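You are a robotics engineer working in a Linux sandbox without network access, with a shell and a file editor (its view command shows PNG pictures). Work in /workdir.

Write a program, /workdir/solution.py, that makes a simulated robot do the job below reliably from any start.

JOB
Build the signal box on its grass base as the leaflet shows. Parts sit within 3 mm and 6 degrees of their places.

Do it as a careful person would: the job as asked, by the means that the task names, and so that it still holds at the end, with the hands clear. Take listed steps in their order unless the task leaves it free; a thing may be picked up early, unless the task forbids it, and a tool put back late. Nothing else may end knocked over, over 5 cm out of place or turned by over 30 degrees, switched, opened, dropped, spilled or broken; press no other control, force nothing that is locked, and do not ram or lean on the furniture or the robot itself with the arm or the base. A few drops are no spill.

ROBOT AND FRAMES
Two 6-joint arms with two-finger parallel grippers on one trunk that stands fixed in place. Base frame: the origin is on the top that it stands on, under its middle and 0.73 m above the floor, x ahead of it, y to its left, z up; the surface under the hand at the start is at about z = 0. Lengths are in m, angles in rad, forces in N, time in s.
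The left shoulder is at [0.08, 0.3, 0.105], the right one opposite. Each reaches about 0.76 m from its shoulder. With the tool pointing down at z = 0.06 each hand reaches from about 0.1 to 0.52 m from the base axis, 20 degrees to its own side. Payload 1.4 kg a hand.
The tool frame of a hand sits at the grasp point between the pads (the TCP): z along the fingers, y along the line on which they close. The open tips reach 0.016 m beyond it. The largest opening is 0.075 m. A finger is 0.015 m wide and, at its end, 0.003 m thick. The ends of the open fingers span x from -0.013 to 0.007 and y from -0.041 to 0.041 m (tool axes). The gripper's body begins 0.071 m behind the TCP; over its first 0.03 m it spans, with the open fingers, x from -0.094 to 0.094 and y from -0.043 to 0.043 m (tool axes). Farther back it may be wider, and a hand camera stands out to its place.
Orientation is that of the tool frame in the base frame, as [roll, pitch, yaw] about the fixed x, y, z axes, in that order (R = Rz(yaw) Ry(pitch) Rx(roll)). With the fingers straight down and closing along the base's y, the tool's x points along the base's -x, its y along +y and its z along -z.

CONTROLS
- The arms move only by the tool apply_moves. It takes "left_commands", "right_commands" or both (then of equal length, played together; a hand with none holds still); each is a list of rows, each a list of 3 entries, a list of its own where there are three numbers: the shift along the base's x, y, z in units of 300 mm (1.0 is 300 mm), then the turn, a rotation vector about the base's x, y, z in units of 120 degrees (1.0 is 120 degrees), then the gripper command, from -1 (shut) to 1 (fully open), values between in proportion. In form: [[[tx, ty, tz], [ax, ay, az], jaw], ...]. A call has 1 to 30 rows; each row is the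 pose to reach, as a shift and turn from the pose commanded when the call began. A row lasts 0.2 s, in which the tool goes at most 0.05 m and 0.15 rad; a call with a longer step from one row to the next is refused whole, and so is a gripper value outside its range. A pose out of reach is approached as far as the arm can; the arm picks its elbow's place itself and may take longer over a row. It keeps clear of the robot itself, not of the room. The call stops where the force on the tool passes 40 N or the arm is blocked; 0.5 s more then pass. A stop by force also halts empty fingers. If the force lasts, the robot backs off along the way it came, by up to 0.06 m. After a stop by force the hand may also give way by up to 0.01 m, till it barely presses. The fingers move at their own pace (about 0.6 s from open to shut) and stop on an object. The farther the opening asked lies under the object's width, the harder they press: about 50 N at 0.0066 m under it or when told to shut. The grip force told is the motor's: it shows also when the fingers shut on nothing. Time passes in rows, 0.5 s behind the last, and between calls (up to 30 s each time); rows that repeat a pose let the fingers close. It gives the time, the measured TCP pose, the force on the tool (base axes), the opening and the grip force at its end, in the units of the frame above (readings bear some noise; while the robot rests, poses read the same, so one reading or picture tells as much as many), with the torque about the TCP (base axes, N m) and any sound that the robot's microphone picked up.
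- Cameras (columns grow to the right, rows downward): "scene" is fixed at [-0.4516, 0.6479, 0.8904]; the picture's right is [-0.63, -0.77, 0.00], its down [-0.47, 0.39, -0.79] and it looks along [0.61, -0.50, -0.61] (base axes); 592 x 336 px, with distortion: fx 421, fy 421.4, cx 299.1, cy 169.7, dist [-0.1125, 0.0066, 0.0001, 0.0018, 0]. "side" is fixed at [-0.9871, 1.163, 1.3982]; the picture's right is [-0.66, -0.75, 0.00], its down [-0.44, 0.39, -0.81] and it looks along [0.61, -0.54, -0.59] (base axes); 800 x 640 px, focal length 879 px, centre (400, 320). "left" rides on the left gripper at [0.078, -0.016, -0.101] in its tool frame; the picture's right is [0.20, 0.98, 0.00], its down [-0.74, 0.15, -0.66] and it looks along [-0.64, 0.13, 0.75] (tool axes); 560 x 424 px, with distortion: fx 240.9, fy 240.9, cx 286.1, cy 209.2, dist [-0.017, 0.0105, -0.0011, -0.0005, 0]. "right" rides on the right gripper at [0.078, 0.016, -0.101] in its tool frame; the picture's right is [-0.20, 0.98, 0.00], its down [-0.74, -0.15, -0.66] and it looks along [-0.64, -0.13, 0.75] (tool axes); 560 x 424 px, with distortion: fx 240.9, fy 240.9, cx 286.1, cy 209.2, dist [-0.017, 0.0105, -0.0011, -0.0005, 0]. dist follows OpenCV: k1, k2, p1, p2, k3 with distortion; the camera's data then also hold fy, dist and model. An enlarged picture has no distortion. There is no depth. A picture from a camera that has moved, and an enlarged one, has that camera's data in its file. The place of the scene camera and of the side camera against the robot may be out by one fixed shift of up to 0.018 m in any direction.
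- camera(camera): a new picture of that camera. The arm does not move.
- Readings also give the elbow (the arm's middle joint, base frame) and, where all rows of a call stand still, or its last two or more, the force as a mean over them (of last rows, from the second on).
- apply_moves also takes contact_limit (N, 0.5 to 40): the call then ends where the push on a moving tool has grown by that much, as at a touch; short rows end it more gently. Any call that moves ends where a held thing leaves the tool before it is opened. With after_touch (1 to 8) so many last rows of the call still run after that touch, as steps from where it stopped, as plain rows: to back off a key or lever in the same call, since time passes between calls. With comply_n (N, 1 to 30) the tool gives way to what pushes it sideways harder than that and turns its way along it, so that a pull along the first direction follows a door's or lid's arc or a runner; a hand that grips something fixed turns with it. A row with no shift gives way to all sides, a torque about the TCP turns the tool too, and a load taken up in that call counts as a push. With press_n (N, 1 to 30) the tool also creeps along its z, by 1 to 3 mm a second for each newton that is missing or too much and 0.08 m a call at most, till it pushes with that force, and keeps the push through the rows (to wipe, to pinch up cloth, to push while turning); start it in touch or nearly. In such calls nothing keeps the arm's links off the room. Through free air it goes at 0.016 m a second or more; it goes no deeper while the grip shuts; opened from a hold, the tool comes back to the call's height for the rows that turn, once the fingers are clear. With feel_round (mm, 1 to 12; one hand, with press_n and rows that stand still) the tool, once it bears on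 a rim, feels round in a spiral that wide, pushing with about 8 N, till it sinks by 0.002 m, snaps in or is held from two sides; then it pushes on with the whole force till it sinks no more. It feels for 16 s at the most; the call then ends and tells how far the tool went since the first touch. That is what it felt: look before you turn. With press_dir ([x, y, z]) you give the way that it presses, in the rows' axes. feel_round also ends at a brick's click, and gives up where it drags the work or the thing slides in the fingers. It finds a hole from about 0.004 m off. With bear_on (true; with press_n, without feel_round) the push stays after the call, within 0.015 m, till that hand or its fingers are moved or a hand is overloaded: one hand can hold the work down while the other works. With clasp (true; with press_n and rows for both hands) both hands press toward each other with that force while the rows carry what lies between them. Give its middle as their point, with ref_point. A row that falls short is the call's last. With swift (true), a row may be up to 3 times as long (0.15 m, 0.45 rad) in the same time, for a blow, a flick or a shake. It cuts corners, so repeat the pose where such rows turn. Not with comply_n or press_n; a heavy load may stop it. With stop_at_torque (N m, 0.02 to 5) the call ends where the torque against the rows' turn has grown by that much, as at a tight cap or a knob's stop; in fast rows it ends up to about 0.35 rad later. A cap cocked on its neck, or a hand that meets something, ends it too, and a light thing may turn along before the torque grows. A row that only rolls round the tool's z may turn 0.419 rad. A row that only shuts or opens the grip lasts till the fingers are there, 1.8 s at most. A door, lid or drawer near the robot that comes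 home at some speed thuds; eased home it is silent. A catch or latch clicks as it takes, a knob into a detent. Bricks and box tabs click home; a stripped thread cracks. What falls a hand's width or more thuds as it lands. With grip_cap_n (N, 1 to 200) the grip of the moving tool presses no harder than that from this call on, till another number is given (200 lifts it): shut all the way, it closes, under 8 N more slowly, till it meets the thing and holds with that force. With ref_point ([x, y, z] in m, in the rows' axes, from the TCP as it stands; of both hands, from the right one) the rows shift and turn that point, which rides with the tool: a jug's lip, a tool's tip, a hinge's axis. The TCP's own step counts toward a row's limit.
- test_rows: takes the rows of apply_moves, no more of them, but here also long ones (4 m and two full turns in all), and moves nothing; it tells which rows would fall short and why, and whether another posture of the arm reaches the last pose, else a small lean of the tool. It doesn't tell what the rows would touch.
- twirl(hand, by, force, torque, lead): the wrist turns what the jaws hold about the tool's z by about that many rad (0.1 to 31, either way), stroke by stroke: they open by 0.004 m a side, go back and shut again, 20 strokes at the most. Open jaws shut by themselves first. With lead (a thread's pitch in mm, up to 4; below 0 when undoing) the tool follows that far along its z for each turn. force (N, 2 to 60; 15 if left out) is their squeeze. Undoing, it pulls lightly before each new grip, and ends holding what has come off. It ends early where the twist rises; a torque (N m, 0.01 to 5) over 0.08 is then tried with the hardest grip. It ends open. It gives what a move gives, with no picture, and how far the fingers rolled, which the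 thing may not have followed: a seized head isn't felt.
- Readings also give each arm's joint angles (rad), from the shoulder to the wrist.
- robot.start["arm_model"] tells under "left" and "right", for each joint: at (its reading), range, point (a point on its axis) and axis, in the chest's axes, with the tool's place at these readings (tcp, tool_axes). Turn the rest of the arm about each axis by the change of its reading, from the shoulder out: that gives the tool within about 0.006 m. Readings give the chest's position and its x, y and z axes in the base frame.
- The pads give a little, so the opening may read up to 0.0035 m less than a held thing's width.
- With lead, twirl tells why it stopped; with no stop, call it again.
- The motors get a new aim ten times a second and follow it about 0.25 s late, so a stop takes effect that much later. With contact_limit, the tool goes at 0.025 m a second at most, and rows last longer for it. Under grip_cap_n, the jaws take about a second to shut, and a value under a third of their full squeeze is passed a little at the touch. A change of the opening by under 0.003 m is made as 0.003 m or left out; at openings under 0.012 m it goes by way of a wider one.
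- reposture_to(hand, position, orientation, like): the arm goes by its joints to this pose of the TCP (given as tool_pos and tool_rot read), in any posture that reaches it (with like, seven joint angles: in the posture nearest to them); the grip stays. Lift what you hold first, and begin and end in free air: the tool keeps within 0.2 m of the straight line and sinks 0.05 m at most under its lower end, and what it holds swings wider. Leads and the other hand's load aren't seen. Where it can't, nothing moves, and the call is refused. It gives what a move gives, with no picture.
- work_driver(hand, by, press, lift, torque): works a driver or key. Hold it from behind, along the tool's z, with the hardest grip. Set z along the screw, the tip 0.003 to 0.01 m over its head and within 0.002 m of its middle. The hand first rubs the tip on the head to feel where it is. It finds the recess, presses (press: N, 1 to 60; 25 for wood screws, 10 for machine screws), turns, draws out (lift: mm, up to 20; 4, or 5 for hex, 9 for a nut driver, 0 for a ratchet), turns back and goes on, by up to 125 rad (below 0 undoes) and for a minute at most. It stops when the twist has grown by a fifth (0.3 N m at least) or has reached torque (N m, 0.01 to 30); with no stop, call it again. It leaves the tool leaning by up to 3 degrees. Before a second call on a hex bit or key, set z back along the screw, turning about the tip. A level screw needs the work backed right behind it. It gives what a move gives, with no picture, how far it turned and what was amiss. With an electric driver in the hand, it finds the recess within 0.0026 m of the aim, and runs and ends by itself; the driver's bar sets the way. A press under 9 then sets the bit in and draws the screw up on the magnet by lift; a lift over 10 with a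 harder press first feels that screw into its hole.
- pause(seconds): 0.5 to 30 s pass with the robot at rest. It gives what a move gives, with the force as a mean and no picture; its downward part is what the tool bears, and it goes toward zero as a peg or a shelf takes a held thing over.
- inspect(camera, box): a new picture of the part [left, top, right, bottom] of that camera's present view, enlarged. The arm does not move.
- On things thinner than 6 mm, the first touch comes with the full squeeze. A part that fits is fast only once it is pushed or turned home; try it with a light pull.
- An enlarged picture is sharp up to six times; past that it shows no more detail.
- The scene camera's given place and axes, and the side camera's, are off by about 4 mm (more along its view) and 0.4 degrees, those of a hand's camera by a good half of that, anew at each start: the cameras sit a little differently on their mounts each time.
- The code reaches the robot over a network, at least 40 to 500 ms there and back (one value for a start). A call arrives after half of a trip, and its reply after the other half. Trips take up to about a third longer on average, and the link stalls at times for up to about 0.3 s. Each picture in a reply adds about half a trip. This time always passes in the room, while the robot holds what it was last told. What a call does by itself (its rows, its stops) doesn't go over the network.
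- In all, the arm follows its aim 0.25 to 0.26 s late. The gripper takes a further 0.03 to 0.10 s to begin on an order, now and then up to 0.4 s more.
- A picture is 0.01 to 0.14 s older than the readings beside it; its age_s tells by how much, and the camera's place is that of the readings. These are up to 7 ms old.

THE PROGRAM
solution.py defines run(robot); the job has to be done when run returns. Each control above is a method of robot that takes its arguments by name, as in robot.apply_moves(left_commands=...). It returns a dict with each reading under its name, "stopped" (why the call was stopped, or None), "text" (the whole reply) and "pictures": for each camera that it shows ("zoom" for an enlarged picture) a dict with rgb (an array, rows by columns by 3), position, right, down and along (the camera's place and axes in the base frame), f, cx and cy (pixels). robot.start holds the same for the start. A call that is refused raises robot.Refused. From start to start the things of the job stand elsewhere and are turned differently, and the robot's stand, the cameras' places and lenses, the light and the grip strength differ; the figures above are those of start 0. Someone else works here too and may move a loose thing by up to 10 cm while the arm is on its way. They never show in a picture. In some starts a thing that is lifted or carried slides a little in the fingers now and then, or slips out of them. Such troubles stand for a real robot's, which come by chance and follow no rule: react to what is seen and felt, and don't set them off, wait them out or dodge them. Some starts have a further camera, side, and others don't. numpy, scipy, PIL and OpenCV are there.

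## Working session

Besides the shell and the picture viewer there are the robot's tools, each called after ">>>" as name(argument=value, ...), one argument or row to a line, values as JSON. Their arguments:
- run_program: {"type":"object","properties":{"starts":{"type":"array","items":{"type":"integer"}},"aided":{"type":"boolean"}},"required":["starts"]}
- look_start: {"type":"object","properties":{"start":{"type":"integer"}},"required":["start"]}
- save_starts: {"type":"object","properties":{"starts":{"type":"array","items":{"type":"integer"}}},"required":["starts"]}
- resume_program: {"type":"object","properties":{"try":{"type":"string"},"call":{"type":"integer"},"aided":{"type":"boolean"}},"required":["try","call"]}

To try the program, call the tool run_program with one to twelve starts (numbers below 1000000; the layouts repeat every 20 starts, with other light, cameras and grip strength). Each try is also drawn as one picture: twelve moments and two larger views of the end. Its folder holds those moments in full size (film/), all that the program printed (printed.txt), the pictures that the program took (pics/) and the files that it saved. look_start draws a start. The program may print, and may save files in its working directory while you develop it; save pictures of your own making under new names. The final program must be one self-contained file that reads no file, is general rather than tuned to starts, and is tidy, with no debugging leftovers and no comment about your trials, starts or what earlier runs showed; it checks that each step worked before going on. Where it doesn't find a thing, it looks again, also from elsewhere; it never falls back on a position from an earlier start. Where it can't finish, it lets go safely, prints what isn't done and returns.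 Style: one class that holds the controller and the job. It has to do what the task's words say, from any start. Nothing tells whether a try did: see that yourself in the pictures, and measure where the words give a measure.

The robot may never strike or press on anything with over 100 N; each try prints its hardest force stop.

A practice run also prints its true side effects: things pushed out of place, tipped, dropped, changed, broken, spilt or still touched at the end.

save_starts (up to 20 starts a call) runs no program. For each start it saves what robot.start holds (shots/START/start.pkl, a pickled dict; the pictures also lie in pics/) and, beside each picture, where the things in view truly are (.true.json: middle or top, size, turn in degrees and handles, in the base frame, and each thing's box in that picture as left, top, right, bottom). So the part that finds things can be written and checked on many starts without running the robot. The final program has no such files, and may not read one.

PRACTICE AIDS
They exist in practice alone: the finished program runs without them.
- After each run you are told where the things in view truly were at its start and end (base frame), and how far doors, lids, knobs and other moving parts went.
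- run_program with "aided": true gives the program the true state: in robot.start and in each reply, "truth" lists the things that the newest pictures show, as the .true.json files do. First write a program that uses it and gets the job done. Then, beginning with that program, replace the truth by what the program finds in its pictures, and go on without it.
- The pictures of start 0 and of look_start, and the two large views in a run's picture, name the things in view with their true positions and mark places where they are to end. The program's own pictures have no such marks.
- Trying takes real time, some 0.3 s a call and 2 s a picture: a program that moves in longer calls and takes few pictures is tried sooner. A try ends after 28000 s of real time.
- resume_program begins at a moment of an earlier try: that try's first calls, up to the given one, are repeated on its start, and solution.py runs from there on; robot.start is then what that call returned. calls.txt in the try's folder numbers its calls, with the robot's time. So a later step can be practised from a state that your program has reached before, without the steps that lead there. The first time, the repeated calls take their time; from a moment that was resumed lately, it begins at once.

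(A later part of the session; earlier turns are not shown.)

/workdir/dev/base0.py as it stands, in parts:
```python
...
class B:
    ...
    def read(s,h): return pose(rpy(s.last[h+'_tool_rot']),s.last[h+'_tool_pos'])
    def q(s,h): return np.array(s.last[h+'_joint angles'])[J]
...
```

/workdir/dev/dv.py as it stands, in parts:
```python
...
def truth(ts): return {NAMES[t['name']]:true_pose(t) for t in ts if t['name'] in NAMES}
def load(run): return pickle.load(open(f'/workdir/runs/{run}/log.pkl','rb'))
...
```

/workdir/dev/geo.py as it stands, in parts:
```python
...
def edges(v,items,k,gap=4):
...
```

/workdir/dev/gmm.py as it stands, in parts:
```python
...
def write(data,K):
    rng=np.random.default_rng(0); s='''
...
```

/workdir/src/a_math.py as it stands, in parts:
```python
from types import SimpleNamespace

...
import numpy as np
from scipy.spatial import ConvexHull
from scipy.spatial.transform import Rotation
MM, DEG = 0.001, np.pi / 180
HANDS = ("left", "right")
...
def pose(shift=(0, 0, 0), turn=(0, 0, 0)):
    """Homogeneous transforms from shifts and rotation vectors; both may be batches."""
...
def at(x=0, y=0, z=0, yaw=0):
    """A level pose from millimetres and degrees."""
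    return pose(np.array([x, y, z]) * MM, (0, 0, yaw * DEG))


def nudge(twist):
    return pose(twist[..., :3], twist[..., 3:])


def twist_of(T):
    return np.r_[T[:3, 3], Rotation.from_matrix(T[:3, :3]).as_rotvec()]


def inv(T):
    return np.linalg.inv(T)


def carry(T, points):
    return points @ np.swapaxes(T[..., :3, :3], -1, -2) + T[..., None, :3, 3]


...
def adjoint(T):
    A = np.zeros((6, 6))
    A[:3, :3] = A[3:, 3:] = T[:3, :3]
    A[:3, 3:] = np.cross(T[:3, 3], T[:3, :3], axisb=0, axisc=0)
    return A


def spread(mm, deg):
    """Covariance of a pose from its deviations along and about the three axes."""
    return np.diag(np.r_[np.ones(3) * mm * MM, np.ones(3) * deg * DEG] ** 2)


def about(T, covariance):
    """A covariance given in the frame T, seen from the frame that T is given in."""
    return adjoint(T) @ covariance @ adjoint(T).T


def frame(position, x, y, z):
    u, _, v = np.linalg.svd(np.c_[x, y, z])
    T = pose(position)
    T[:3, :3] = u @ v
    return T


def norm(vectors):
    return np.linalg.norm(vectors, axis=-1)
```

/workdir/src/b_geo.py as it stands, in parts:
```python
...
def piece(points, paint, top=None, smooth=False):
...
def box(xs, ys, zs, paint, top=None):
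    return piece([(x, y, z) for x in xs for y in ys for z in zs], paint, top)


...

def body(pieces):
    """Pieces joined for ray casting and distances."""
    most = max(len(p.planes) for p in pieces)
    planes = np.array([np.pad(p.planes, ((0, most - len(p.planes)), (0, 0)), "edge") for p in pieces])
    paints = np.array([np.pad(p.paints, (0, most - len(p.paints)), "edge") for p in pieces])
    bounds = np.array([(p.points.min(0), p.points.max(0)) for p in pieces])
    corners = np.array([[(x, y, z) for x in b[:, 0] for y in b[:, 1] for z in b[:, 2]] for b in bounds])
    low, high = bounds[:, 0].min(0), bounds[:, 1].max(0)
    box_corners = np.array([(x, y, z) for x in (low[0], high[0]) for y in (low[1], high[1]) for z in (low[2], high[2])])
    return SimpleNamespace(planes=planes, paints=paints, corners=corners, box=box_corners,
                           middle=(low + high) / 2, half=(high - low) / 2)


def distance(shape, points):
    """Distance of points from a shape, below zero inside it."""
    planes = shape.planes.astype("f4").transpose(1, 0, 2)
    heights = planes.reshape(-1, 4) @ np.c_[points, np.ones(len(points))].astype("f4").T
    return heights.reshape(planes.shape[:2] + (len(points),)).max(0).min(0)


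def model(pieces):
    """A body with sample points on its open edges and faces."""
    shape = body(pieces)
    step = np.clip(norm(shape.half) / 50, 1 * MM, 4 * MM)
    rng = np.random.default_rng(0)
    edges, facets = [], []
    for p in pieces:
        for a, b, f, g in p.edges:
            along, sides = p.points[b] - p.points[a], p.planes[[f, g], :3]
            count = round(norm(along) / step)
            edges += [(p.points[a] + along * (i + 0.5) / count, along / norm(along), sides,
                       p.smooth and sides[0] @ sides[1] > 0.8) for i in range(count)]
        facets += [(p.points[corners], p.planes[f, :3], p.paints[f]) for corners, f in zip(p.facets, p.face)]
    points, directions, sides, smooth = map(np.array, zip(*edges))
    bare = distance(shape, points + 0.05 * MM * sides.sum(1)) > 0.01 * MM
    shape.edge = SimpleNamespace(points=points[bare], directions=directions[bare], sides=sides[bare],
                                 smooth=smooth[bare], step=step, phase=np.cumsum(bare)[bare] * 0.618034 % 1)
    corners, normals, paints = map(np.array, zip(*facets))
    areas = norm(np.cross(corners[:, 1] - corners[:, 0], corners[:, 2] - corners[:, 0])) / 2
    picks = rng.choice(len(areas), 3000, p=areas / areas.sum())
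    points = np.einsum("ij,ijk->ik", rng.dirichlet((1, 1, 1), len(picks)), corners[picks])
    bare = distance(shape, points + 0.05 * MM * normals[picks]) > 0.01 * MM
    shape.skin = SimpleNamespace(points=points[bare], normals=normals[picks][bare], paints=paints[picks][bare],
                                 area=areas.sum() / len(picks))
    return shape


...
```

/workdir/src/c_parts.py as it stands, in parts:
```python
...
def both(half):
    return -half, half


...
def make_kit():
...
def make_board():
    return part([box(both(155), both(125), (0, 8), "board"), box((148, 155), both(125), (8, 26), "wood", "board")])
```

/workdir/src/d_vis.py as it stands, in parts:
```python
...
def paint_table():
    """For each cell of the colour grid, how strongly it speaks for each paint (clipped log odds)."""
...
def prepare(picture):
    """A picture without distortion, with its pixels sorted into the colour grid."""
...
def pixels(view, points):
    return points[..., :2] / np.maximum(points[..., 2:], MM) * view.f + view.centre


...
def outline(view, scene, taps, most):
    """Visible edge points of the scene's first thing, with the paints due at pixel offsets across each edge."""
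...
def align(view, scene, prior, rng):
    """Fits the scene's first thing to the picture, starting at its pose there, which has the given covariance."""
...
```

View /workdir/start0/pics/000_side.png

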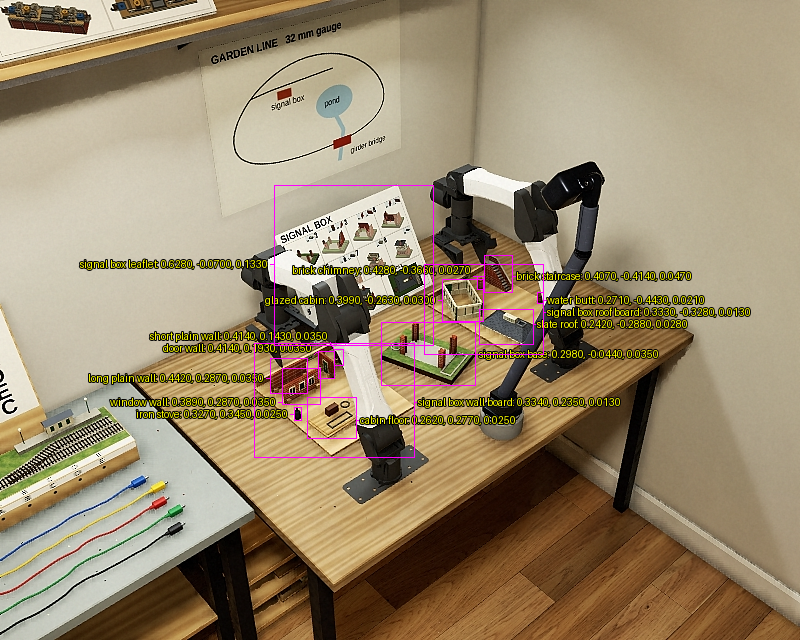

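```bash
cd /workdir; ls runs/009_start8/pics | head -40; ls runs/008_start100/pics | head -60; ls pics; cat dev/e5.py; python3 -c "
import pickle
s=pickle.load(open('shots/0/start.pkl','rb'))
print(s.keys()); print(s['arm_model']['left']); print(s['pictures']['left'].keys())
"; cat runs/008_start100/printed.txt | head -20
```

```text
000_left.json
000_left.png
000_right.json
000_right.png
000_scene.json
000_scene.png
000_side.json
000_side.png
008_left.json
008_left.png
009_zoom.json
009_zoom.png
010_zoom.json
010_zoom.png
011_zoom.json
011_zoom.png
012_zoom.json
012_zoom.png
013_zoom.json
013_zoom.png
014_zoom.json
014_zoom.png
015_zoom.json
015_zoom.png
022_left.json
022_left.png
023_zoom.json
023_zoom.png
024_zoom.json
024_zoom.png
025_zoom.json
025_zoom.png
027_zoom.json
027_zoom.png
028_zoom.json
028_zoom.png
029_zoom.json
029_zoom.png
030_zoom.json
030_zoom.png
000_left.json
000_left.png
000_right.json
000_right.png
000_scene.json
000_scene.png
000_side.json
000_side.png
006_left.json
006_left.png
009_left.json
009_left.png
013_left.json
013_left.png
014_zoom.json
014_zoom.png
017_left.json
017_left.png
018_zoom.json
018_zoom.png
022_left.json
022_left.png
023_zoom.json
023_zoom.png
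027_left.json
027_left.png
028_zoom.json
028_zoom.png
032_left.json
032_left.png
033_zoom.json
033_zoom.png
037_left.json
037_left.png
038_zoom.json
038_zoom.png
042_left.json
042_left.png
043_zoom.json
043_zoom.png
046_left.json
046_left.png
047_zoom.json
047_zoom.png
051_left.json
051_left.png
052_zoom.json
052_zoom.png
055_left.json
055_left.png
056_zoom.json
056_zoom.png
060_left.json
060_left.png
061_zoom.json
061_zoom.png
064_left.json
064_left.png
065_zoom.json
065_zoom.png
a.png
b.png
m_basebo.png
m_boardro.png
m_boardwa.png
m_cabingl.png
m_floorca.png
m_roofsl.png
m_small.png
m_staircasebr.png
m_walldo.png
m_wallwi.png
scene0.png
scene1.png
def run(robot):
    s=B(robot); rng=np.random.default_rng(int(robot.start['pictures']['scene']['rgb'].sum()))
    s.line('right',s.tool('right',[0.36,-0.3,0.2],tilt=25)); s.joint('right',s.tool('right',[0.3,-0.42,0.22],tilt=25))
    p=s.read('left')[:3,3].copy(); p[2]=0.2; p[0]=min(p[0],0.36); s.line('left',s.tool('left',p,tilt=25))
    T={t['name']:t for t in robot.start['truth']}
    for h,names in (('left',['signal box base','door wall','window wall','cabin floor','lever frame','iron stove']),('right',['signal box base','glazed cabin','brick staircase','slate roof','brick chimney','water butt'])):
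        sg=1 if h=='left' else -1
        for y in (0.15,0.4):
            s.joint(h,s.tool(h,[0.27,sg*y,0.24],tilt=25)); s.cam(h); s.log[-1]['name']='survey'
            T.update({t['name']:t for t in s.last['truth']})
        for n in names:
            if n not in T: continue
            k=0;tries=0
            while k<2 and tries<400:
                tries+=1; bc=np.array(T[n]['centre'])
                R=s.tool(h,bc,yaw=rng.uniform(-115,115),tilt=rng.uniform(-5,45),side=rng.uniform(-35,35))[:3,:3]
                d=R@np.array([-0.33,0,0.94]); dist=rng.uniform(0.17,0.25); pc=bc-d*dist
                Tt=pose(R,pc-R@[0.078,0,-0.101])
                if Tt[2,3]<0.125 or pc[2]<0.15 or Tt[0,3]>0.43 or (Tt@[-0.1,0,-0.2,1])[0]>0.52 or (Tt@[-0.1,0,-0.07,1])[2]<0.12 or s.arm[h].margin(s.arm[h].ik(Tt))<0.05: continue
                k+=1; s.joint(h,Tt); p=s.cam(h); s.log[-1]['name']='wide'
                T.update({t['name']:t for t in s.last['truth']})
                s.zoom_at(h,p,T[n]['centre'],float(np.clip(424/(241*(np.linalg.norm(T[n]['size'])/dist+0.2)),1.5,4))); s.log[-1]['name']=n
        s.joint(h,s.tool(h,[0.25,sg*0.42,0.22],tilt=25))
    s.save()
dict_keys(['stopped', 'text', 'time', 'left_tool_pos', 'left_tool_rot', 'left_ft_force', 'left_torque', 'left_opening', 'left_gripper_force', 'left_joint angles', 'left_elbow', 'right_tool_pos', 'right_tool_rot', 'right_ft_force', 'right_torque', 'right_opening', 'right_gripper_force', 'right_joint angles', 'right_elbow', 'chest position', 'chest axes', 'pictures', 'arm_model'])
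{'at': [0.00419, 0.43354, 0.0, 1.27392, 1.42663, 1.56155, 0.01257], 'range': [[-2.58309, 3.01942], [-1.53589, 2.05949], [0.0, 0.0], [0.03491, 3.05433], [-1.53589, 1.53589], [0.03491, 3.10669], [-2.05949, 2.05949]], 'point': [[0.06, 0.3, -0.0409], [0.08, 0.2999, 0.0], [0.08, 0.2999, 0.0], [0.1909, 0.2994, 0.2396], [0.4418, 0.2984, 0.2657], [0.4818, 0.2982, 0.192], [0.4426, 0.2981, 0.1564]], 'axis': [[0.0, 0.0, -1.0], [0.0042, 1.0, 0.0], [0.0, 0.0, 0.0], [0.0042, 1.0, 0.0], [0.0042, 1.0, 0.0], [1.0, -0.0042, 0.0076], [-0.0076, 0.0093, 0.9999]], 'slides': [False, False, False, False, False, False, False], 'tcp': [0.3996, 0.2965, 0.0251], 'tool_axes': [[-0.9999, -0.0083, -0.0075], [-0.0083, 0.9999, -0.0094], [0.0076, -0.0093, -0.9999]]}
dict_keys(['position', 'right', 'down', 'along', 'f', 'cx', 'cy', 'fy', 'dist', 'model', 'age_s', 'rgb'])
```

View /workdir/start0/pics/000_left.png

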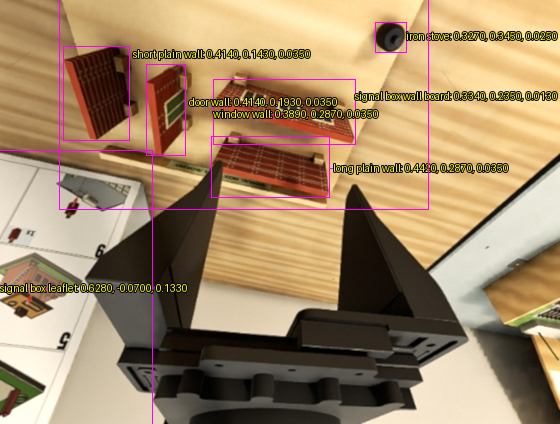

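```bash
cd /workdir; cat > src/e_arm.py <<'EOF'


# ---------------------------------------------------------------- the arms

SHOULDER = {"left": pose((0.06, 0.3, 0.1052)), "right": pose((0.06, -0.3, 0.1052))}
UPPER_ARM, FOREARM, WRIST, TCP = 0.264, 0.2522, 0.074, np.array([0.044, 0, 0.1663])
LINKS = np.array([(0, 0, 0), (0.02, 0, 0), (0, 0, UPPER_ARM), (0, 0, FOREARM), (0, 0, WRIST), (0, 0, 0)])
AXES = np.array([(0, 0, 1), (0, 1, 0), (0, 1, 0), (0, 1, 0), (-1, 0, 0), (0, 0, 1)])
LIMITS = np.array([(-2.0, -1.536, 0.2, -1.296, -1.536, -2.059), (2.0, 2.059, 2.814, 1.776, 1.536, 2.059)])
WIDEST = 0.075

# Balls that cover an arm: the link that carries each, its middle there and its radius (mm).
BALLS = np.array([(0, 0, 0, -70, 60), (0, 10, 0, 0, 62),
                  *[(1, 0, 0, z, 45) for z in (60, 110, 160, 210)], (2, 0, 0, 0, 55),
                  *[(2, -40, 0, z, 45) for z in (50, 100, 150, 200)], (3, 0, 0, 0, 48), (3, -45, 0, 70, 45), (4, 0, 0, 0, 42),
                  (6, -44, 0, -120, 45), (6, -65, 0, -85, 60), (6, -15, 0, -85, 60), (6, 78, 0, -115, 42), (6, -15, 0, -25, 50)])
POLE = np.array([(0, 0, z, 0.06) for z in np.arange(0, 0.7, 0.05)])

# A finger's corners: tool x, tool z and its thickness there (mm).
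FINGER = ((-9, 16, 2.5), (6.5, 16, 2.5), (8, -12, 7), (-33, -12, 5), (8, -35, 14.5), (-56, -38, 10), (8, -76, 31), (-94, -60, 16), (-94, -76, 31))


def links(q):
    """The frames of the six links and of the tool, from the shoulder."""
    steps = pose(LINKS, AXES * q[..., None])
    frames = [steps[..., 0, :, :]]
    for i in range(1, 6):
        frames.append(frames[-1] @ steps[..., i, :, :])
    return np.stack(frames + [frames[-1] @ pose(TCP)], -3)


def joints_for(T):
    """The joint angles that bring the tool to poses given from the shoulder."""
    x, z = T[..., :3, 0], T[..., :3, 2]
    wrist = T[..., :3, 3] - T[..., :3, :3] @ TCP
    swing = np.arctan2(wrist[..., 1], wrist[..., 0])
    c, s = np.cos(swing), np.sin(swing)
    pitch = np.arctan2(z[..., 0] * c + z[..., 1] * s, z[..., 2]) % (2 * np.pi)
    out = norm(wrist[..., :2]) - LINKS[1, 0] - WRIST * np.sin(pitch)
    up = wrist[..., 2] - WRIST * np.cos(pitch)
    elbow = np.arccos(np.clip((out ** 2 + up ** 2 - UPPER_ARM ** 2 - FOREARM ** 2) / (2 * UPPER_ARM * FOREARM), -1, 1))
    lift = np.arctan2(out, up) - np.arctan2(FOREARM * np.sin(elbow), UPPER_ARM + FOREARM * np.cos(elbow))
    level = np.stack([np.cos(pitch) * c, np.cos(pitch) * s, -np.sin(pitch)], -1)
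    return np.stack([swing, lift, elbow, pitch - lift - elbow, np.arcsin(np.clip(z[..., 1] * c - z[..., 0] * s, -1, 1)),
                     np.arctan2((np.cross(level, x) * z).sum(-1), (level * x).sum(-1))], -1)


def leeway(q):
    return np.minimum(q - LIMITS[0], LIMITS[1] - q).min(-1)


def bend(q, errors):
    """How far the joints truly are from their readings: offset, sag under the gripper's weight, and play."""
    pitches = np.cumsum(q[..., 1:4], -1)
    gripper = WRIST + 0.046 * np.cos(q[..., 4])
    reach = np.sin(pitches) * np.stack(np.broadcast_arrays(UPPER_ARM, FOREARM, gripper), -1)
    levers = np.zeros_like(q)
    levers[..., 1:4] = np.cumsum(reach[..., ::-1], -1)[..., ::-1]
    levers[..., 4] = -0.046 * np.sin(q[..., 4]) * -np.cos(pitches[..., 2]) 
    return errors[..., 6:12] + errors[..., 12:18] * levers + errors[..., 18:24]


def true_links(hand, q, errors):
    return (SHOULDER[hand] @ nudge(errors[..., :6]))[..., None, :, :] @ links(q + bend(q, errors))


def balls(frames):
    """Middles and radii of the balls that cover an arm."""
    carriers = frames[..., BALLS[:, 0], :3, :]
    middles = np.einsum("...bij,bj->...bi", carriers[..., :3], BALLS[:, 1:4] * MM) + carriers[..., 3]
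    return np.concatenate([middles, np.broadcast_to(BALLS[:, 4:] * MM, middles.shape[:-1] + (1,))], -1)


def ball_gap(a, b):
    return (norm(a[..., :, None, :3] - b[..., None, :, :3]) - a[..., :, None, 3] - b[..., None, :, 3]).min((-1, -2))


@lru_cache(None)
def gripper(hand, opening):
    """The shape of a hand at an opening given in whole millimetres."""
    half, side = opening / 2, -16 if hand == "left" else 16
    fingers = [piece([(x, s * (half + y), z) for x, z, thickness in FINGER for y in (0, thickness)], "robot") for s in (1, -1)]
    camera = piece([(x, side + y, z) for y in both(22) for x, z in ((64, -110), (92, -84), (116, -110), (86, -140), (0, -112), (0, -140))], "robot")
    return body(fingers + [box((-97, 12), both(max(half + 35, 58)), (-117, -60), "robot"), camera,
                           box((-78, -10), both(34), (-205, -117), "robot")], spacing=1)
EOF
python3 - <<'EOF'
import re
s=open('/workdir/src/a_math.py').read()
s=s.replace("from types import SimpleNamespace","from functools import lru_cache\nfrom types import SimpleNamespace").replace("from scipy.spatial import ConvexHull","from scipy.linalg import block_diag\nfrom scipy.spatial import ConvexHull")
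open('/workdir/src/a_math.py','w').write(s)
s=open('/workdir/src/b_geo.py').read()
s=s.replace('''def body(pieces):
    """Pieces joined for ray casting and distances."""''','''def body(pieces, spacing=4 * MM):
    """Pieces joined for ray casting and distances, with probe points along their edges."""''')
s=s.replace('''    return SimpleNamespace(planes=planes, paints=paints, corners=corners, box=box_corners,
''','''    probes = np.concatenate([np.linspace(*p.points[[a, b]], 2 + int(norm(p.points[a] - p.points[b]) / spacing))
                             for p in pieces for a, b, _, _ in p.edges])
    return SimpleNamespace(planes=planes, paints=paints, corners=corners, box=box_corners, probes=np.unique(probes.round(5), axis=0),
''')
s=s.replace('''def model(pieces):''','''def nearness(shape, points):
    """Like distance, for points in any layout; far from the shape, its bounding box stands in for it."""
    distances = (np.abs(points - shape.middle) - shape.half).max(-1)
    near = distances < 0.05
    distances[near] = np.maximum(distances[near], distance(shape, points[near]))
    return distances


def gap(moving, poses, fixed, T):
    """The clearance between a shape at several poses and a fixed one."""
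    relative = inv(T) @ poses
    gaps = (np.abs(carry(relative, moving.middle[None])[:, 0] - fixed.middle) - fixed.half
            - np.abs(relative[:, :3, :3]) @ moving.half).max(1)
    near = gaps < 0.04
    if near.any():
        gaps[near] = np.minimum(nearness(fixed, carry(relative[near], moving.probes)).min(1),
                                nearness(moving, carry(inv(relative[near]), fixed.probes)).min(1))
    return gaps


def model(pieces):''')
open('/workdir/src/b_geo.py','w').write(s)
EOF
cat > dev/lib.py <<'EOF'
import pickle,sys,os,json,time,glob
SRC=[f for f in ('a_math','b_col','b_geo','c_parts','d_vis','e_arm','f_job') if os.path.exists(f'/workdir/src/{f}.py')]
for f in SRC: exec(compile(open(f'/workdir/src/{f}.py').read(),f'/workdir/src/{f}.py','exec'))
np.set_printoptions(precision=2,suppress=True,linewidth=200)
def toolof(r,h):
    T=pose(r[h+'_tool_pos']); T[:3,:3]=Rotation.from_euler('xyz',r[h+'_tool_rot']).as_matrix(); return T
def sheet(ims,cols,name='a'):
    ims=list(ims); ims+=[np.zeros_like(ims[0])]*(-len(ims)%cols)
    cv2.imwrite(f'/workdir/pics/{name}.png',np.vstack([np.hstack(ims[i:i+cols]) for i in range(0,len(ims),cols)])[...,::-1])
EOF
cat > dev/t10.py <<'EOF'
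from lib import *
L=pickle.load(open('/workdir/runs/008_start100/log.pkl','rb'))
n=0
for d in L['log']:
    if 'left_joint angles' in d and d.get('h')=='left' and n<6:
        n+=1; T=inv(SHOULDER['left'])@toolof(d,'left'); q=joints_for(T); F=links(q)
        com=(F[6]@[-.044,0,-.12,1])[:3]; tau=np.array([np.cross(com-F[i,:3,3],[0,0,-1])@(F[i,:3,:3]@AXES[i]) for i in range(6)])
        e=np.zeros(24); e[12:18]=1
        print(q,np.array(d['left_joint angles']),np.abs(F[6]-T).max(),tau*1000,bend(q,e)*1000)
for r in sorted(glob.glob('/workdir/runs/*/log.pkl')):
    L=pickle.load(open(r,'rb')); c=[(d['cam'],d['box'] is not None) for d in L['log'] if 'pic' in d and d['cam'] in('scene','side')]
    print(r,len(c))
EOF
cd dev; python3 t10.py 2>&1 | tail -30
```

```text
[-0.01 -0.09  1.39  1.42 -0.01  0.  ] [ 0.01 -0.09  0.    1.63  1.18  1.56 -0.  ] 5.551115123125783e-16 [  0.   268.49 292.65  49.71   0.27   0.  ] [  0.   268.37 292.53  49.59   0.27   0.  ]
[-0.62 -0.18  1.29  1.59 -0.01  0.01] [ 0.62 -0.18  0.    1.53  1.35  1.56 -0.01] 2.220446049250313e-16 [  0.   230.11 277.35  51.24   0.28   0.  ] [  0.   229.98 277.22  51.11   0.28   0.  ]
[ 0.45 -0.28  1.37  1.6   0.01 -0.  ] [-0.45 -0.28  0.    1.61  1.36  1.58  0.  ] 2.220446049250313e-16 [  0.   202.32 275.7   51.78  -0.32  -0.  ] [  0.   202.19 275.57  51.65  -0.31   0.  ]
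[-0.59  0.27  0.98  1.63  0.01 -0.38] [0.58 0.27 0.   1.22 1.39 1.58 0.38] 2.220446049250313e-16 [  0.   339.9  270.49  31.12  -0.38  -0.  ] [  0.   339.83 270.42  31.05  -0.38   0.  ]
[-0.93  0.45  0.85  1.64  0.02 -0.51] [0.93 0.46 0.   1.09 1.4  1.59 0.52] 2.220446049250313e-16 [  0.   382.65 266.93  23.83  -0.7   -0.  ] [  0.   382.59 266.87  23.77  -0.69   0.  ]
[-0.76  0.4   1.03  1.57 -0.14 -1.25] [0.76 0.39 0.   1.27 1.33 1.43 1.25] 1.6653345369377348e-16 [  0.   367.99 266.21  16.55   6.57   0.  ] [  0.   367.95 266.17  16.51   6.53   0.  ]
/workdir/runs/004_start10/log.pkl 2
/workdir/runs/005_start16/log.pkl 15
/workdir/runs/005_start3/log.pkl 15
/workdir/runs/005_start7/log.pkl 15
/workdir/runs/005_start8/log.pkl 15
/workdir/runs/006_start7/log.pkl 4
/workdir/runs/006_start8/log.pkl 4
/workdir/runs/007_start8/log.pkl 0
/workdir/runs/008_start100/log.pkl 0
/workdir/runs/008_start105/log.pkl 0
/workdir/runs/008_start106/log.pkl 0
/workdir/runs/008_start111/log.pkl 0
/workdir/runs/008_start113/log.pkl 0
/workdir/runs/009_start8/log.pkl 0
```

```bash
cd /workdir; sed -i 's/levers\[..., 4\] = -0.046 \* np.sin(q\[..., 4\]) \* -np.cos(pitches\[..., 2\]) /levers[..., 4] = 0.046 * np.sin(q[..., 4]) * np.cos(pitches[..., 2])/' src/e_arm.py
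cat > dev/t11.py <<'EOF'
from lib import *
ims=[]
for s,c in((0,'side'),(2,'side'),(4,'scene'),(1,'scene')):
    st=pickle.load(open(f'/workdir/shots/{s}/start.pkl','rb')); v=prepare(st['pictures'][c]); C=inv(v.told)
    allb=np.concatenate([balls(true_links(h,joints_for(inv(SHOULDER[h])@toolof(st,h)),np.zeros(24))) for h in HANDS]+[POLE])
    px=pixels(v,carry(C,allb[:,:3])); lo=np.maximum(px.min(0)-30,0); hi=np.minimum(px.max(0)+30,v.size); sc=min(np.array([800,600])/(hi-lo))
    im=cv2.warpAffine(v.image,np.array([[sc,0,-lo[0]*sc],[0,sc,-lo[1]*sc]]),(800,600),flags=cv2.INTER_CUBIC).clip(0,255).astype('u1')
    for b,p in zip(allb,px): cv2.circle(im,tuple(((p-lo)*sc).astype(int).tolist()),int(b[3]*v.f/carry(C,b[None,:3])[0,2]*sc),(0,255,255),1)
    for h in HANDS:
        for p in pixels(v,carry(C@toolof(st,h),gripper(h,75).probes)): cv2.circle(im,tuple(((p-lo)*sc).astype(int).tolist()),2,(255,0,255),-1)
    ims.append(im)
sheet(ims,2)
EOF
cd dev; python3 t11.py 2>&1 | tail
```

```text
(no output)
```

View /workdir/pics/a.png

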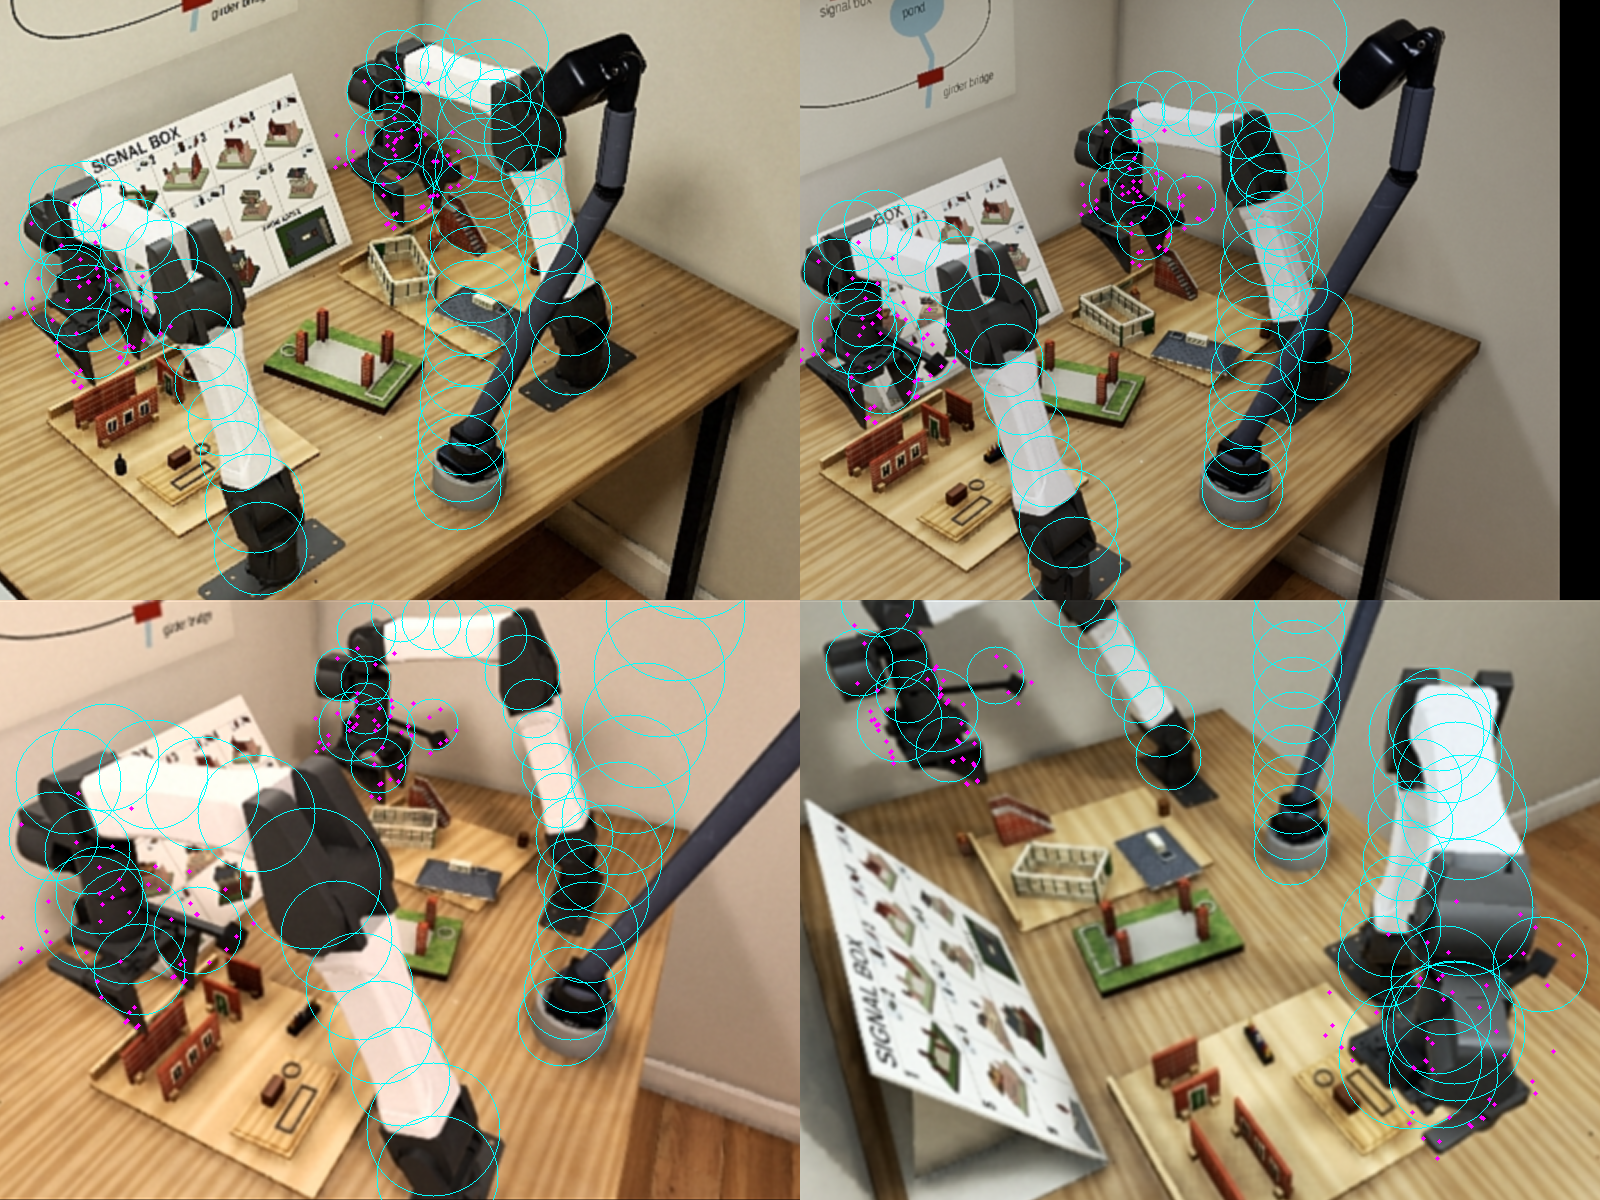

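```bash
cd /workdir; python3 - <<'EOF'
s=open('/workdir/src/e_arm.py').read()
s=s.replace("POLE = np.array([(0, 0, z, 0.06) for z in np.arange(0, 0.7, 0.05)])","MAST = np.array([(-0.2 * z, 0, z, 0.05) for z in np.arange(0, 0.7, 0.05)])")
s=s.replace('''WIDEST = 0.075
''','''WIDEST = 0.075
EYE = {"left": "left eye", "right": "right eye"}
OTHER = {"left": "right", "right": "left"}

# Deviations of an arm's errors: its stand's pose, and for each joint its offset, its sag and its play.
PLAY = np.array([0.06, 0.06, 0.06, 0.15, 0.15, 0.15]) * DEG
ARM_DEVIATIONS = np.r_[np.array([8, 4, 2.5]) * MM, np.array([0.3, 0.3, 0.3, 0.6, 0.7, 0.8, 2.5, 2, 2]) * DEG, [0.03] * 6, PLAY]
USUAL_ERRORS = np.r_[np.zeros(12), 0, 0.03, 0.03, 0.055, 0.05, 0, np.zeros(6)]
''')
open('/workdir/src/e_arm.py','w').write(s)
EOF
cat > src/f_job.py <<'EOF'


# ---------------------------------------------------------------- the job

SURE = 0.5                    # the share of a thing's edges that must fit for it to count as seen
FRONT, SIDE = 0.53, 0.62      # how far ahead and to each side parts are looked for


class Builder:
    """Builds the signal box. A step that goes wrong raises RuntimeError, and the part is tried afresh."""

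    def __init__(self, robot):
        self.robot, self.reading = robot, dict(robot.start)
        self.rng = np.random.default_rng(0)
        self.table = paint_table()
        self.kit = make_kit()
        self.things = {**self.kit, "first board": make_board(), "second board": make_board()}
        self.q = {hand: joints_for(inv(SHOULDER[hand]) @ self.read(hand)) for hand in HANDS}
        self.jaw = dict.fromkeys(HANDS, WIDEST)
        self.errors = {hand: USUAL_ERRORS.copy() for hand in HANDS}
        self.mount = {hand: inv(self.read(hand)) @ prepare(robot.start["pictures"][hand]).told for hand in HANDS}
        self.pose = {EYE[hand]: self.mount[hand] for hand in HANDS}
        self.parent = {EYE[hand]: hand for hand in HANDS}
        blocks = {**dict.fromkeys(HANDS, np.diag(ARM_DEVIATIONS ** 2)), **dict.fromkeys(self.pose, spread(1.5, 0.25)),
                  **dict.fromkeys(self.things, np.zeros((6, 6)))}
        ends = np.cumsum([len(block) for block in blocks.values()])
        self.slot = {key: slice(end - len(blocks[key]), end) for key, end in zip(blocks, ends)}
        self.cov = block_diag(*blocks.values())
        self.views = []
        self.ground, self.front, self.sides = 0.09, 0.5, (-0.46, 0.62)

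    # ---- what is where: one Kalman filter over the arms' errors, the cameras' mounts and the things

    def read(self, hand):
        return pose(self.reading[hand + "_tool_pos"], Rotation.from_euler("xyz", self.reading[hand + "_tool_rot"]).as_rotvec())

    def known(self):
        return [name for name in self.things if name in self.pose]

    def where(self, key):
        if key in HANDS:
            return true_links(key, self.q[key], self.errors[key])[-1]
        return np.eye(4) if key is None else self.where(self.parent[key]) @ self.pose[key]

    def locate(self, key):
        """The pose of a hand, camera or thing, and how it changes with the filter's state."""
        J = np.zeros((6, len(self.cov)))
        if key in HANDS:
            tools = true_links(key, self.q[key], self.errors[key] + 1e-5 * np.eye(25, 24, -1))[:, -1]
            J[:, self.slot[key]] = (inv(tools[0]) @ tools[1:])[:, [0, 1, 2, 2, 0, 1], [3, 3, 3, 1, 2, 0]].T / 1e-5
        elif key is not None:
            J = adjoint(inv(self.pose[key])) @ self.locate(self.parent[key])[1]
            J[:, self.slot[key]] += np.eye(6)
        return self.where(key), J

    def relate(self, viewer, key):
        """Like locate, as seen from another hand, camera or thing."""
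        (A, JA), (B, JB) = self.locate(viewer), self.locate(key)
        return inv(A) @ B, JB - adjoint(inv(B) @ A) @ JA

    def assume(self, name, T, covariance):
        slot = self.slot[name]
        self.pose[name], self.parent[name] = T, None
        self.cov[slot], self.cov[:, slot] = 0, 0
        self.cov[slot, slot] = covariance

    def attach(self, name, parent):
        """From now on the thing moves with that hand or thing, or with nothing."""
        change = np.eye(len(self.cov))
        self.pose[name], change[self.slot[name]] = self.relate(parent, name)
        self.parent[name], self.cov = parent, change @ self.cov @ change.T

    def loosen(self, name, covariance):
        self.cov[self.slot[name], self.slot[name]] += covariance

    def doubt(self, name):
        """How a thing may have shifted unnoticed: in the fingers, in its seat or on the table."""
        if self.parent[name] in HANDS:
            return about(inv(self.pose[name]) @ at(z=8), spread((5, 0.3, 5), (0.7, 8, 0.7)))
        middle = pose(self.things[name].middle, twist_of(inv(self.where(name)))[3:])
        return about(middle, spread(1.5, 2) if self.parent[name] else spread((6, 6, 0.5), (0.5, 0.5, 5)))

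    def correct(self, viewer, name, seen, information):
        """Takes in a measured pose of a thing, given with its information."""
        total = np.zeros(len(self.cov))
        for _ in range(2):
            T, H = self.relate(viewer, name)
            gain = self.cov @ H.T @ np.linalg.solve(np.eye(6) + information @ H @ self.cov @ H.T, information)
            step = gain @ (twist_of(inv(T) @ seen) + H @ total) - total
            total += step
            for hand in HANDS:
                self.errors[hand] += step[self.slot[hand]]
            for key in self.pose:
                self.pose[key] = self.pose[key] @ nudge(step[self.slot[key]])
        self.cov -= gain @ H @ self.cov
        self.cov = (self.cov + self.cov.T) / 2

    def posture(self, joints):
        """Notes the arms' joint readings; a joint's play is forgotten as it turns."""
        for hand, q in joints.items():
            kept = np.exp(-np.maximum(np.abs(q - self.q[hand]) - 3e-4, 0) / 0.3)
            play = np.arange(len(self.cov))[self.slot[hand]][18:]
            self.errors[hand][18:] *= kept
            self.cov[play] *= kept[:, None]
            self.cov[:, play] *= kept
            self.cov[play, play] += (1 - kept ** 2) * PLAY ** 2
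            self.q[hand] = q

    # ---- looking

    def snap(self, hand, points=None):
        """A picture from a hand's camera: all of it, or enlarged round some points."""
        if points is None:
            view = prepare(self.robot.camera(camera=hand)["pictures"][hand])
        else:
            wide = self.robot.start["pictures"][hand]
            size, seen = np.array(wide["rgb"].shape[1::-1]), carry(inv(self.where(EYE[hand])), points)
            px = np.clip(seen[:, :2] / np.maximum(seen[:, 2:], MM) * wide["f"] + (wide["cx"], wide["cy"]), 0, size)
            span = size * np.clip(((np.ptp(px, axis=0) + 24) / size).max(), 1 / 6, 0.75)
            corner = np.clip((px.min(0) + px.max(0) - span) / 2, 0, size - span)
            view = prepare(self.robot.inspect(camera=hand, box=[int(v) for v in (*corner, *(corner + span))])["pictures"]["zoom"])
        self.posture({hand: joints_for(inv(SHOULDER[hand]) @ view.told @ inv(self.mount[hand]))})
        view.hand, view.table, view.q = hand, self.table, dict(self.q)
        view.grippers = {h: gripper(h, round(self.reading[h + "_opening"] / MM)) for h in HANDS}
        return view

    def scene(self, view, without=None):
        """All that is known, as the view's camera should see it."""
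        camera = inv(self.where(EYE[view.hand]))
        return ([(self.things[name], camera @ self.where(name)) for name in self.known() if name != without]
                + [(view.grippers[hand], camera @ self.where(hand)) for hand in HANDS])

    def measure(self, view, name):
        """Fits a known thing to a view and learns from it. True if it is there, False if not, None if the view can't tell."""
        thing, eye, others = self.things[name], EYE[view.hand], self.scene(view, name)
        T, H = self.relate(eye, name)
        noise = about(pose(thing.middle, twist_of(inv(T))[3:]),
                      spread((0.25, 0.25, 0.3 + 0.1 * norm(T[:3, 3]) / norm(thing.half)), 0.15))
        prior = H @ self.cov @ H.T + noise
        due = outline(view, [(thing, T)] + others, [1.3, 3], 300).contrast.sum()
        if due < 16:
            return None
        fit = align(view, [(thing, T)] + others, prior, self.rng)
        if not fit or fit.quality < 0.65:
            wider = align(view, [(thing, T)] + others, prior + self.doubt(name), self.rng)
            fit = wider if wider and wider.quality > (fit.quality + 0.12 if fit else 0) else fit
        if not fit or fit.quality < SURE:
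            return False if due > 40 and (not fit or fit.quality < 0.3) else None
        information = np.linalg.solve(np.eye(6) + 0.3 * fit.information @ noise, 0.3 * fit.information)
        miss = twist_of(inv(T) @ fit.pose)
        if miss @ np.linalg.solve(np.eye(6) + information @ H @ self.cov @ H.T, information) @ miss > 25:
            self.loosen(name, self.doubt(name))
        self.correct(eye, name, fit.pose, information)
        return True

    # ---- moving

    def solve(self, hand, tools):
        """The joint readings at which the tool truly has these poses."""
        errors = self.errors[hand]
        q = joints_for(inv(SHOULDER[hand] @ nudge(errors[:6])) @ tools)
        return q - bend(q - errors[6:12], errors)

    def load(self, hand):
        return next((name for name in self.known() if self.parent[name] == hand), None)

    def arm_balls(self, hand, q):
        return balls(true_links(hand, q, self.errors[hand]))

    def room(self, hand, q, opening=None, others=None, without=None):
        """The clearance of an arm, and of what it holds, at several joint readings."""
        frames = true_links(hand, q, self.errors[hand])
        tools, spheres, load = frames[:, -1], balls(frames), self.load(hand)
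        movers = [(gripper(hand, round((opening or self.reading[hand + "_opening"]) / MM)), tools)]
        if load and load != without:
            movers.append((self.things[load].solid, tools @ self.pose[load]))
        middles, radii = spheres[:, 2:14, :3], spheres[0, 2:14, 3]
        others = self.arm_balls(OTHER[hand], self.q[OTHER[hand]]) if others is None else others
        gaps = [ball_gap(spheres[:, 2:], np.r_[others, MAST]) - 0.01, ball_gap(spheres[:, 14:], spheres[:, :6]) + 0.01]
        for points, radius in [(middles, radii)] + [(carry(poses, shape.corners.reshape(-1, 3) if shape is not movers[0][0] else shape.probes), 0)
                                                    for shape, poses in movers]:
            x, y, z = np.moveaxis(points, -1, 0)
            fences = [z - self.ground, 0.9 * (self.front + 0.4 * z - x), y - self.sides[0], self.sides[1] - y]
            gaps.append((np.min(fences, 0) - radius).min(1))
        for name in self.known():
            if name not in (load, without):
                solid, T = self.things[name].solid, self.where(name)
                gaps += [gap(shape, poses, solid, T) for shape, poses in movers]
                gaps.append((nearness(solid, carry(inv(T), middles)) - radii).min(1))
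        return np.min(gaps, 0)

    def take(self, reply):
        self.reading.update(reply)
        self.posture({hand: joints_for(inv(SHOULDER[hand]) @ self.read(hand)) for hand in HANDS})

    def play(self, hand, poses, **options):
        """Runs through tool poses as they are read. Each call starts from the pose reached, which makes up for lag."""
        for first in range(0, len(poses), 30):
            start = poses[first - 1] if first else self.read(hand)
            rows = [[((T[:3, 3] - start[:3, 3]) / 0.3).tolist(), (twist_of(T @ inv(start))[3:] / (120 * DEG)).tolist(),
                     2 * self.jaw[hand] / WIDEST - 1] for T in poses[first:first + 30]]
            self.take(self.robot.apply_moves(**{hand + "_commands": rows}, **options))
            if self.reading["stopped"]:
                raise RuntimeError(f"the {hand} arm was stopped: {self.reading['stopped']}")

    def follow(self, hand, path, pace):
        """Runs along joint readings, easing in and out, at no more than the given way in each row."""
        tools = links(path)[:, -1]
        turns = Rotation.from_matrix(tools[1:, :3, :3] @ tools[:-1, :3, :3].transpose(0, 2, 1)).magnitude()
        way = np.r_[0, np.cumsum(np.maximum(norm(np.diff(tools[:, :3, 3], axis=0)) / pace, turns / 0.13) + 1e-9)]
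        share = np.linspace(0, 1, int(1.5 * way[-1]) + 2)[1:]
        q = np.stack([np.interp(way[-1] * share ** 2 * (3 - 2 * share), way, angles) for angles in path.T], 1)
        self.play(hand, SHOULDER[hand] @ links(np.r_[q, q[-1:]])[:, -1])

    def travel(self, hand, goal):
        """Goes by the joints to a posture, over or round whatever is in the way."""
        start = self.q[hand]
        ends = self.room(hand, np.array([start, goal]))
        for attempt in range(80):
            detours = (self.rng.normal(size=(2, 6)) * attempt / 150 + np.array([0, -1, 0, 0.5, 0, 0]) * min(attempt, 8) / 16)
            stops = [start, *np.clip(np.array([start, goal]) + detours, LIMITS[0] + 0.03, LIMITS[1] - 0.03), goal]
            path = np.concatenate([np.linspace(a, b, 2 + int(norm((b - a) * (3, 3, 2, 2, 1, 1)) / 0.15)) for a, b in zip(stops, stops[1:])])
            tips = links(path)[:, -1, :3, 3]
            needed = np.minimum(0.02, np.minimum(ends[0] + 0.15 * norm(tips - tips[0]), ends[1] + 0.15 * norm(tips - tips[-1])))
            if (self.room(hand, path) > needed - 0.002).all():
                return self.follow(hand, path, 0.025 if self.load(hand) else 0.04)
        raise RuntimeError(f"the {hand} arm has no free way")

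    def vantages(self, hand, aim, near, far):
        """Joint readings at which the hand's camera has a point in the free part of its picture, and its poses there."""
        count = 5000
        sights = pose(aim, Rotation.from_euler("ZYZ", self.rng.uniform((0, 105, 0), (360, 175, 360), (count, 3)), degrees=True).as_rotvec())
        cameras = sights @ pose(np.outer(self.rng.uniform(near, far, count), (0, 0, -1)), (-0.33, 0, 0))
        q = self.solve(hand, cameras @ inv(self.pose[EYE[hand]]))
        good = np.flatnonzero(leeway(q) > 0.08)[:300]
        return q[good], cameras[good]

    def look_at(self, hand, aim, near, far):
        """Takes a picture of a point from as new a side as can be had, and keeps it for searching."""
        q, cameras = self.vantages(hand, aim, near, far)
        sights = (cameras[:, :3, 3] - aim) / norm(cameras[:, :3, 3] - aim)[:, None]
        novelty = np.min([np.ones(len(q))] + [norm(cameras[:, :3, 3] - view.told[:3, 3]) / 0.3 for view in self.views], 0)
        merit = novelty + sights[:, 2] - 0.1 * norm(q - self.q[hand])
        free = np.flatnonzero(self.room(hand, q) > 0.025)
        if not len(free):
            raise RuntimeError(f"the {hand} camera can't get a view")
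        self.travel(hand, q[free[merit[free].argmax()]])
        self.views.append(self.snap(hand))
        return self.views[-1]

    def reach(self, hand, target, pace=0.01):
        """Goes straight to a true tool pose."""
        start = self.where(hand)
        twist = twist_of(inv(start) @ target)
        path = self.solve(hand, start @ nudge(np.linspace(0, 1, 8)[:, None] * twist))
        if leeway(path[-1]) < -0.02:
            raise RuntimeError(f"a pose is out of the {hand} arm's reach")
        self.follow(hand, path, pace)

    def park(self, hand):
        side = np.sign(SHOULDER[hand][1, 3])
        self.travel(hand, np.array([0.25 * side, -0.45, 1.6, 1.3, 0, 0]))

    def survey(self):
        for hand in HANDS:
            self.park(hand)
        for hand in HANDS:
            side = np.sign(SHOULDER[hand][1, 3])
            for x, y in ((0.3, 0.05), (0.3, 0.05), (0.25, 0.2), (0.36, 0.3), (0.22, 0.38), (0.36, 0.4)):
                self.look_at(hand, np.array([x, y * side, 0.02]), 0.28, 0.36)
            self.park(hand)
EOF
cat > dev/mk.sh <<'EOF'
#!/bin/bash
# usage: mk.sh tail.py  -> solution.py
cd /workdir; cat src/a_math.py src/b_col.py src/b_geo.py src/c_parts.py src/d_vis.py src/e_arm.py src/f_job.py $1 > solution.py; python3 -m py_compile solution.py && wc -l solution.py
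EOF
chmod +x dev/mk.sh
cat > dev/rec.py <<'EOF'

import pickle, time, traceback
np.set_printoptions(precision=2, suppress=True, linewidth=200)
class Rec:
    def __init__(s, robot):
        s.r, s.start, s.Refused, s.log, s.truth = robot, robot.start, robot.Refused, [], {t['name']: t for t in robot.start.get('truth', [])}
    def __getattr__(s, name):
        def call(**k):
            r = getattr(s.r, name)(**k)
            s.truth.update({t['name']: t for t in r.get('truth', [])})
            s.log.append((name, k, r)); return r
        return call
    def save(s):
        pickle.dump(dict(start=s.start, log=s.log), open('rec.pkl', 'wb'))
EOF
cat dev/rec.py > dev/tail1.py; cat >> dev/tail1.py <<'EOF'
def run(robot):
    r = Rec(robot); b = Builder(r); t = time.process_time()
    try:
        b.survey()
    except Exception:
        print(traceback.format_exc()[-600:])
    print('cpu', time.process_time() - t, 'sim', b.reading['time'])
    r.save()
    for v in b.views: v.table = v.grippers = None; v.image = v.image.astype('u1'); v.cells = None
EOF
cat > dev/fake.py <<'EOF'
from lib import *
class Fake:
    """kinematic stand-in without pictures"""
    class Refused(Exception): pass
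    def __init__(s,start): s.start=start; s.T={h:toolof(start,h) for h in HANDS}; s.n=0
    def apply_moves(s,**k):
        r={'stopped':None,'time':0}
        for h in HANDS:
            rows=k.get(h+'_commands')
            if rows:
                P=np.array([[0,0,0]]+[x[0] for x in rows])*.3; R=Rotation.from_rotvec(np.array([[0,0,0]]+[x[1] for x in rows])*120*DEG)
                assert norm(np.diff(P,axis=0)).max()<.05 and (R[1:]*R[:-1].inv()).magnitude().max()<.15
                s.T[h][:3,3]+=P[-1]; s.T[h][:3,:3]=R[-1].as_matrix()@s.T[h][:3,:3]; s.n+=len(rows); r[h+'_opening']=(rows[-1][2]+1)/2*.075
            r[h+'_tool_pos']=s.T[h][:3,3].copy(); r[h+'_tool_rot']=Rotation.from_matrix(s.T[h][:3,:3]).as_euler('xyz')
        return r
    def camera(s,camera):
        p=dict(s.start['pictures'][camera]); C=s.T[camera]@inv(toolof(s.start,camera))@frame(p['position'],p['right'],p['down'],p['along'])
        p.update(position=C[:3,3],right=C[:3,0],down=C[:3,1],along=C[:3,2]); print(camera,s.T[camera][:3,3],C[:3,3],s.n); return {'pictures':{camera:p}}
if __name__=='__main__':
  for n in(0,1):
    t=time.time(); f=Fake(pickle.load(open(f'/workdir/shots/{n}/start.pkl','rb'))); b=Builder(f); print(time.time()-t); b.survey(); print(time.time()-t,f.T['left'][:3,3])
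EOF
cd dev; OMP_NUM_THREADS=1 python3 fake.py 2>&1 | tail -40
```

```text
0.7293822765350342
left [0.32 0.1  0.18] [0.3  0.09 0.31] 37
left [0.19 0.05 0.21] [0.08 0.02 0.29] 50
Traceback (most recent call last):
  File "/workdir/dev/fake.py", line 21, in <module>
    t=time.time(); f=Fake(pickle.load(open(f'/workdir/shots/{n}/start.pkl','rb'))); b=Builder(f); print(time.time()-t); b.survey(); print(time.time()-t,f.T['left'][:3,3])
                                                                                                                        ~~~~~~~~^^
  File "/workdir/src/f_job.py", line 270, in survey
    self.look_at(hand, np.array([x, y * side, 0.02]), 0.28, 0.36)
    ~~~~~~~~~~~~^^^^^^^^^^^^^^^^^^^^^^^^^^^^^^^^^^^^^^^^^^^^^^^^^
  File "/workdir/src/f_job.py", line 246, in look_at
    raise RuntimeError(f"the {hand} camera can't get a view")
RuntimeError: the left camera can't get a view
```

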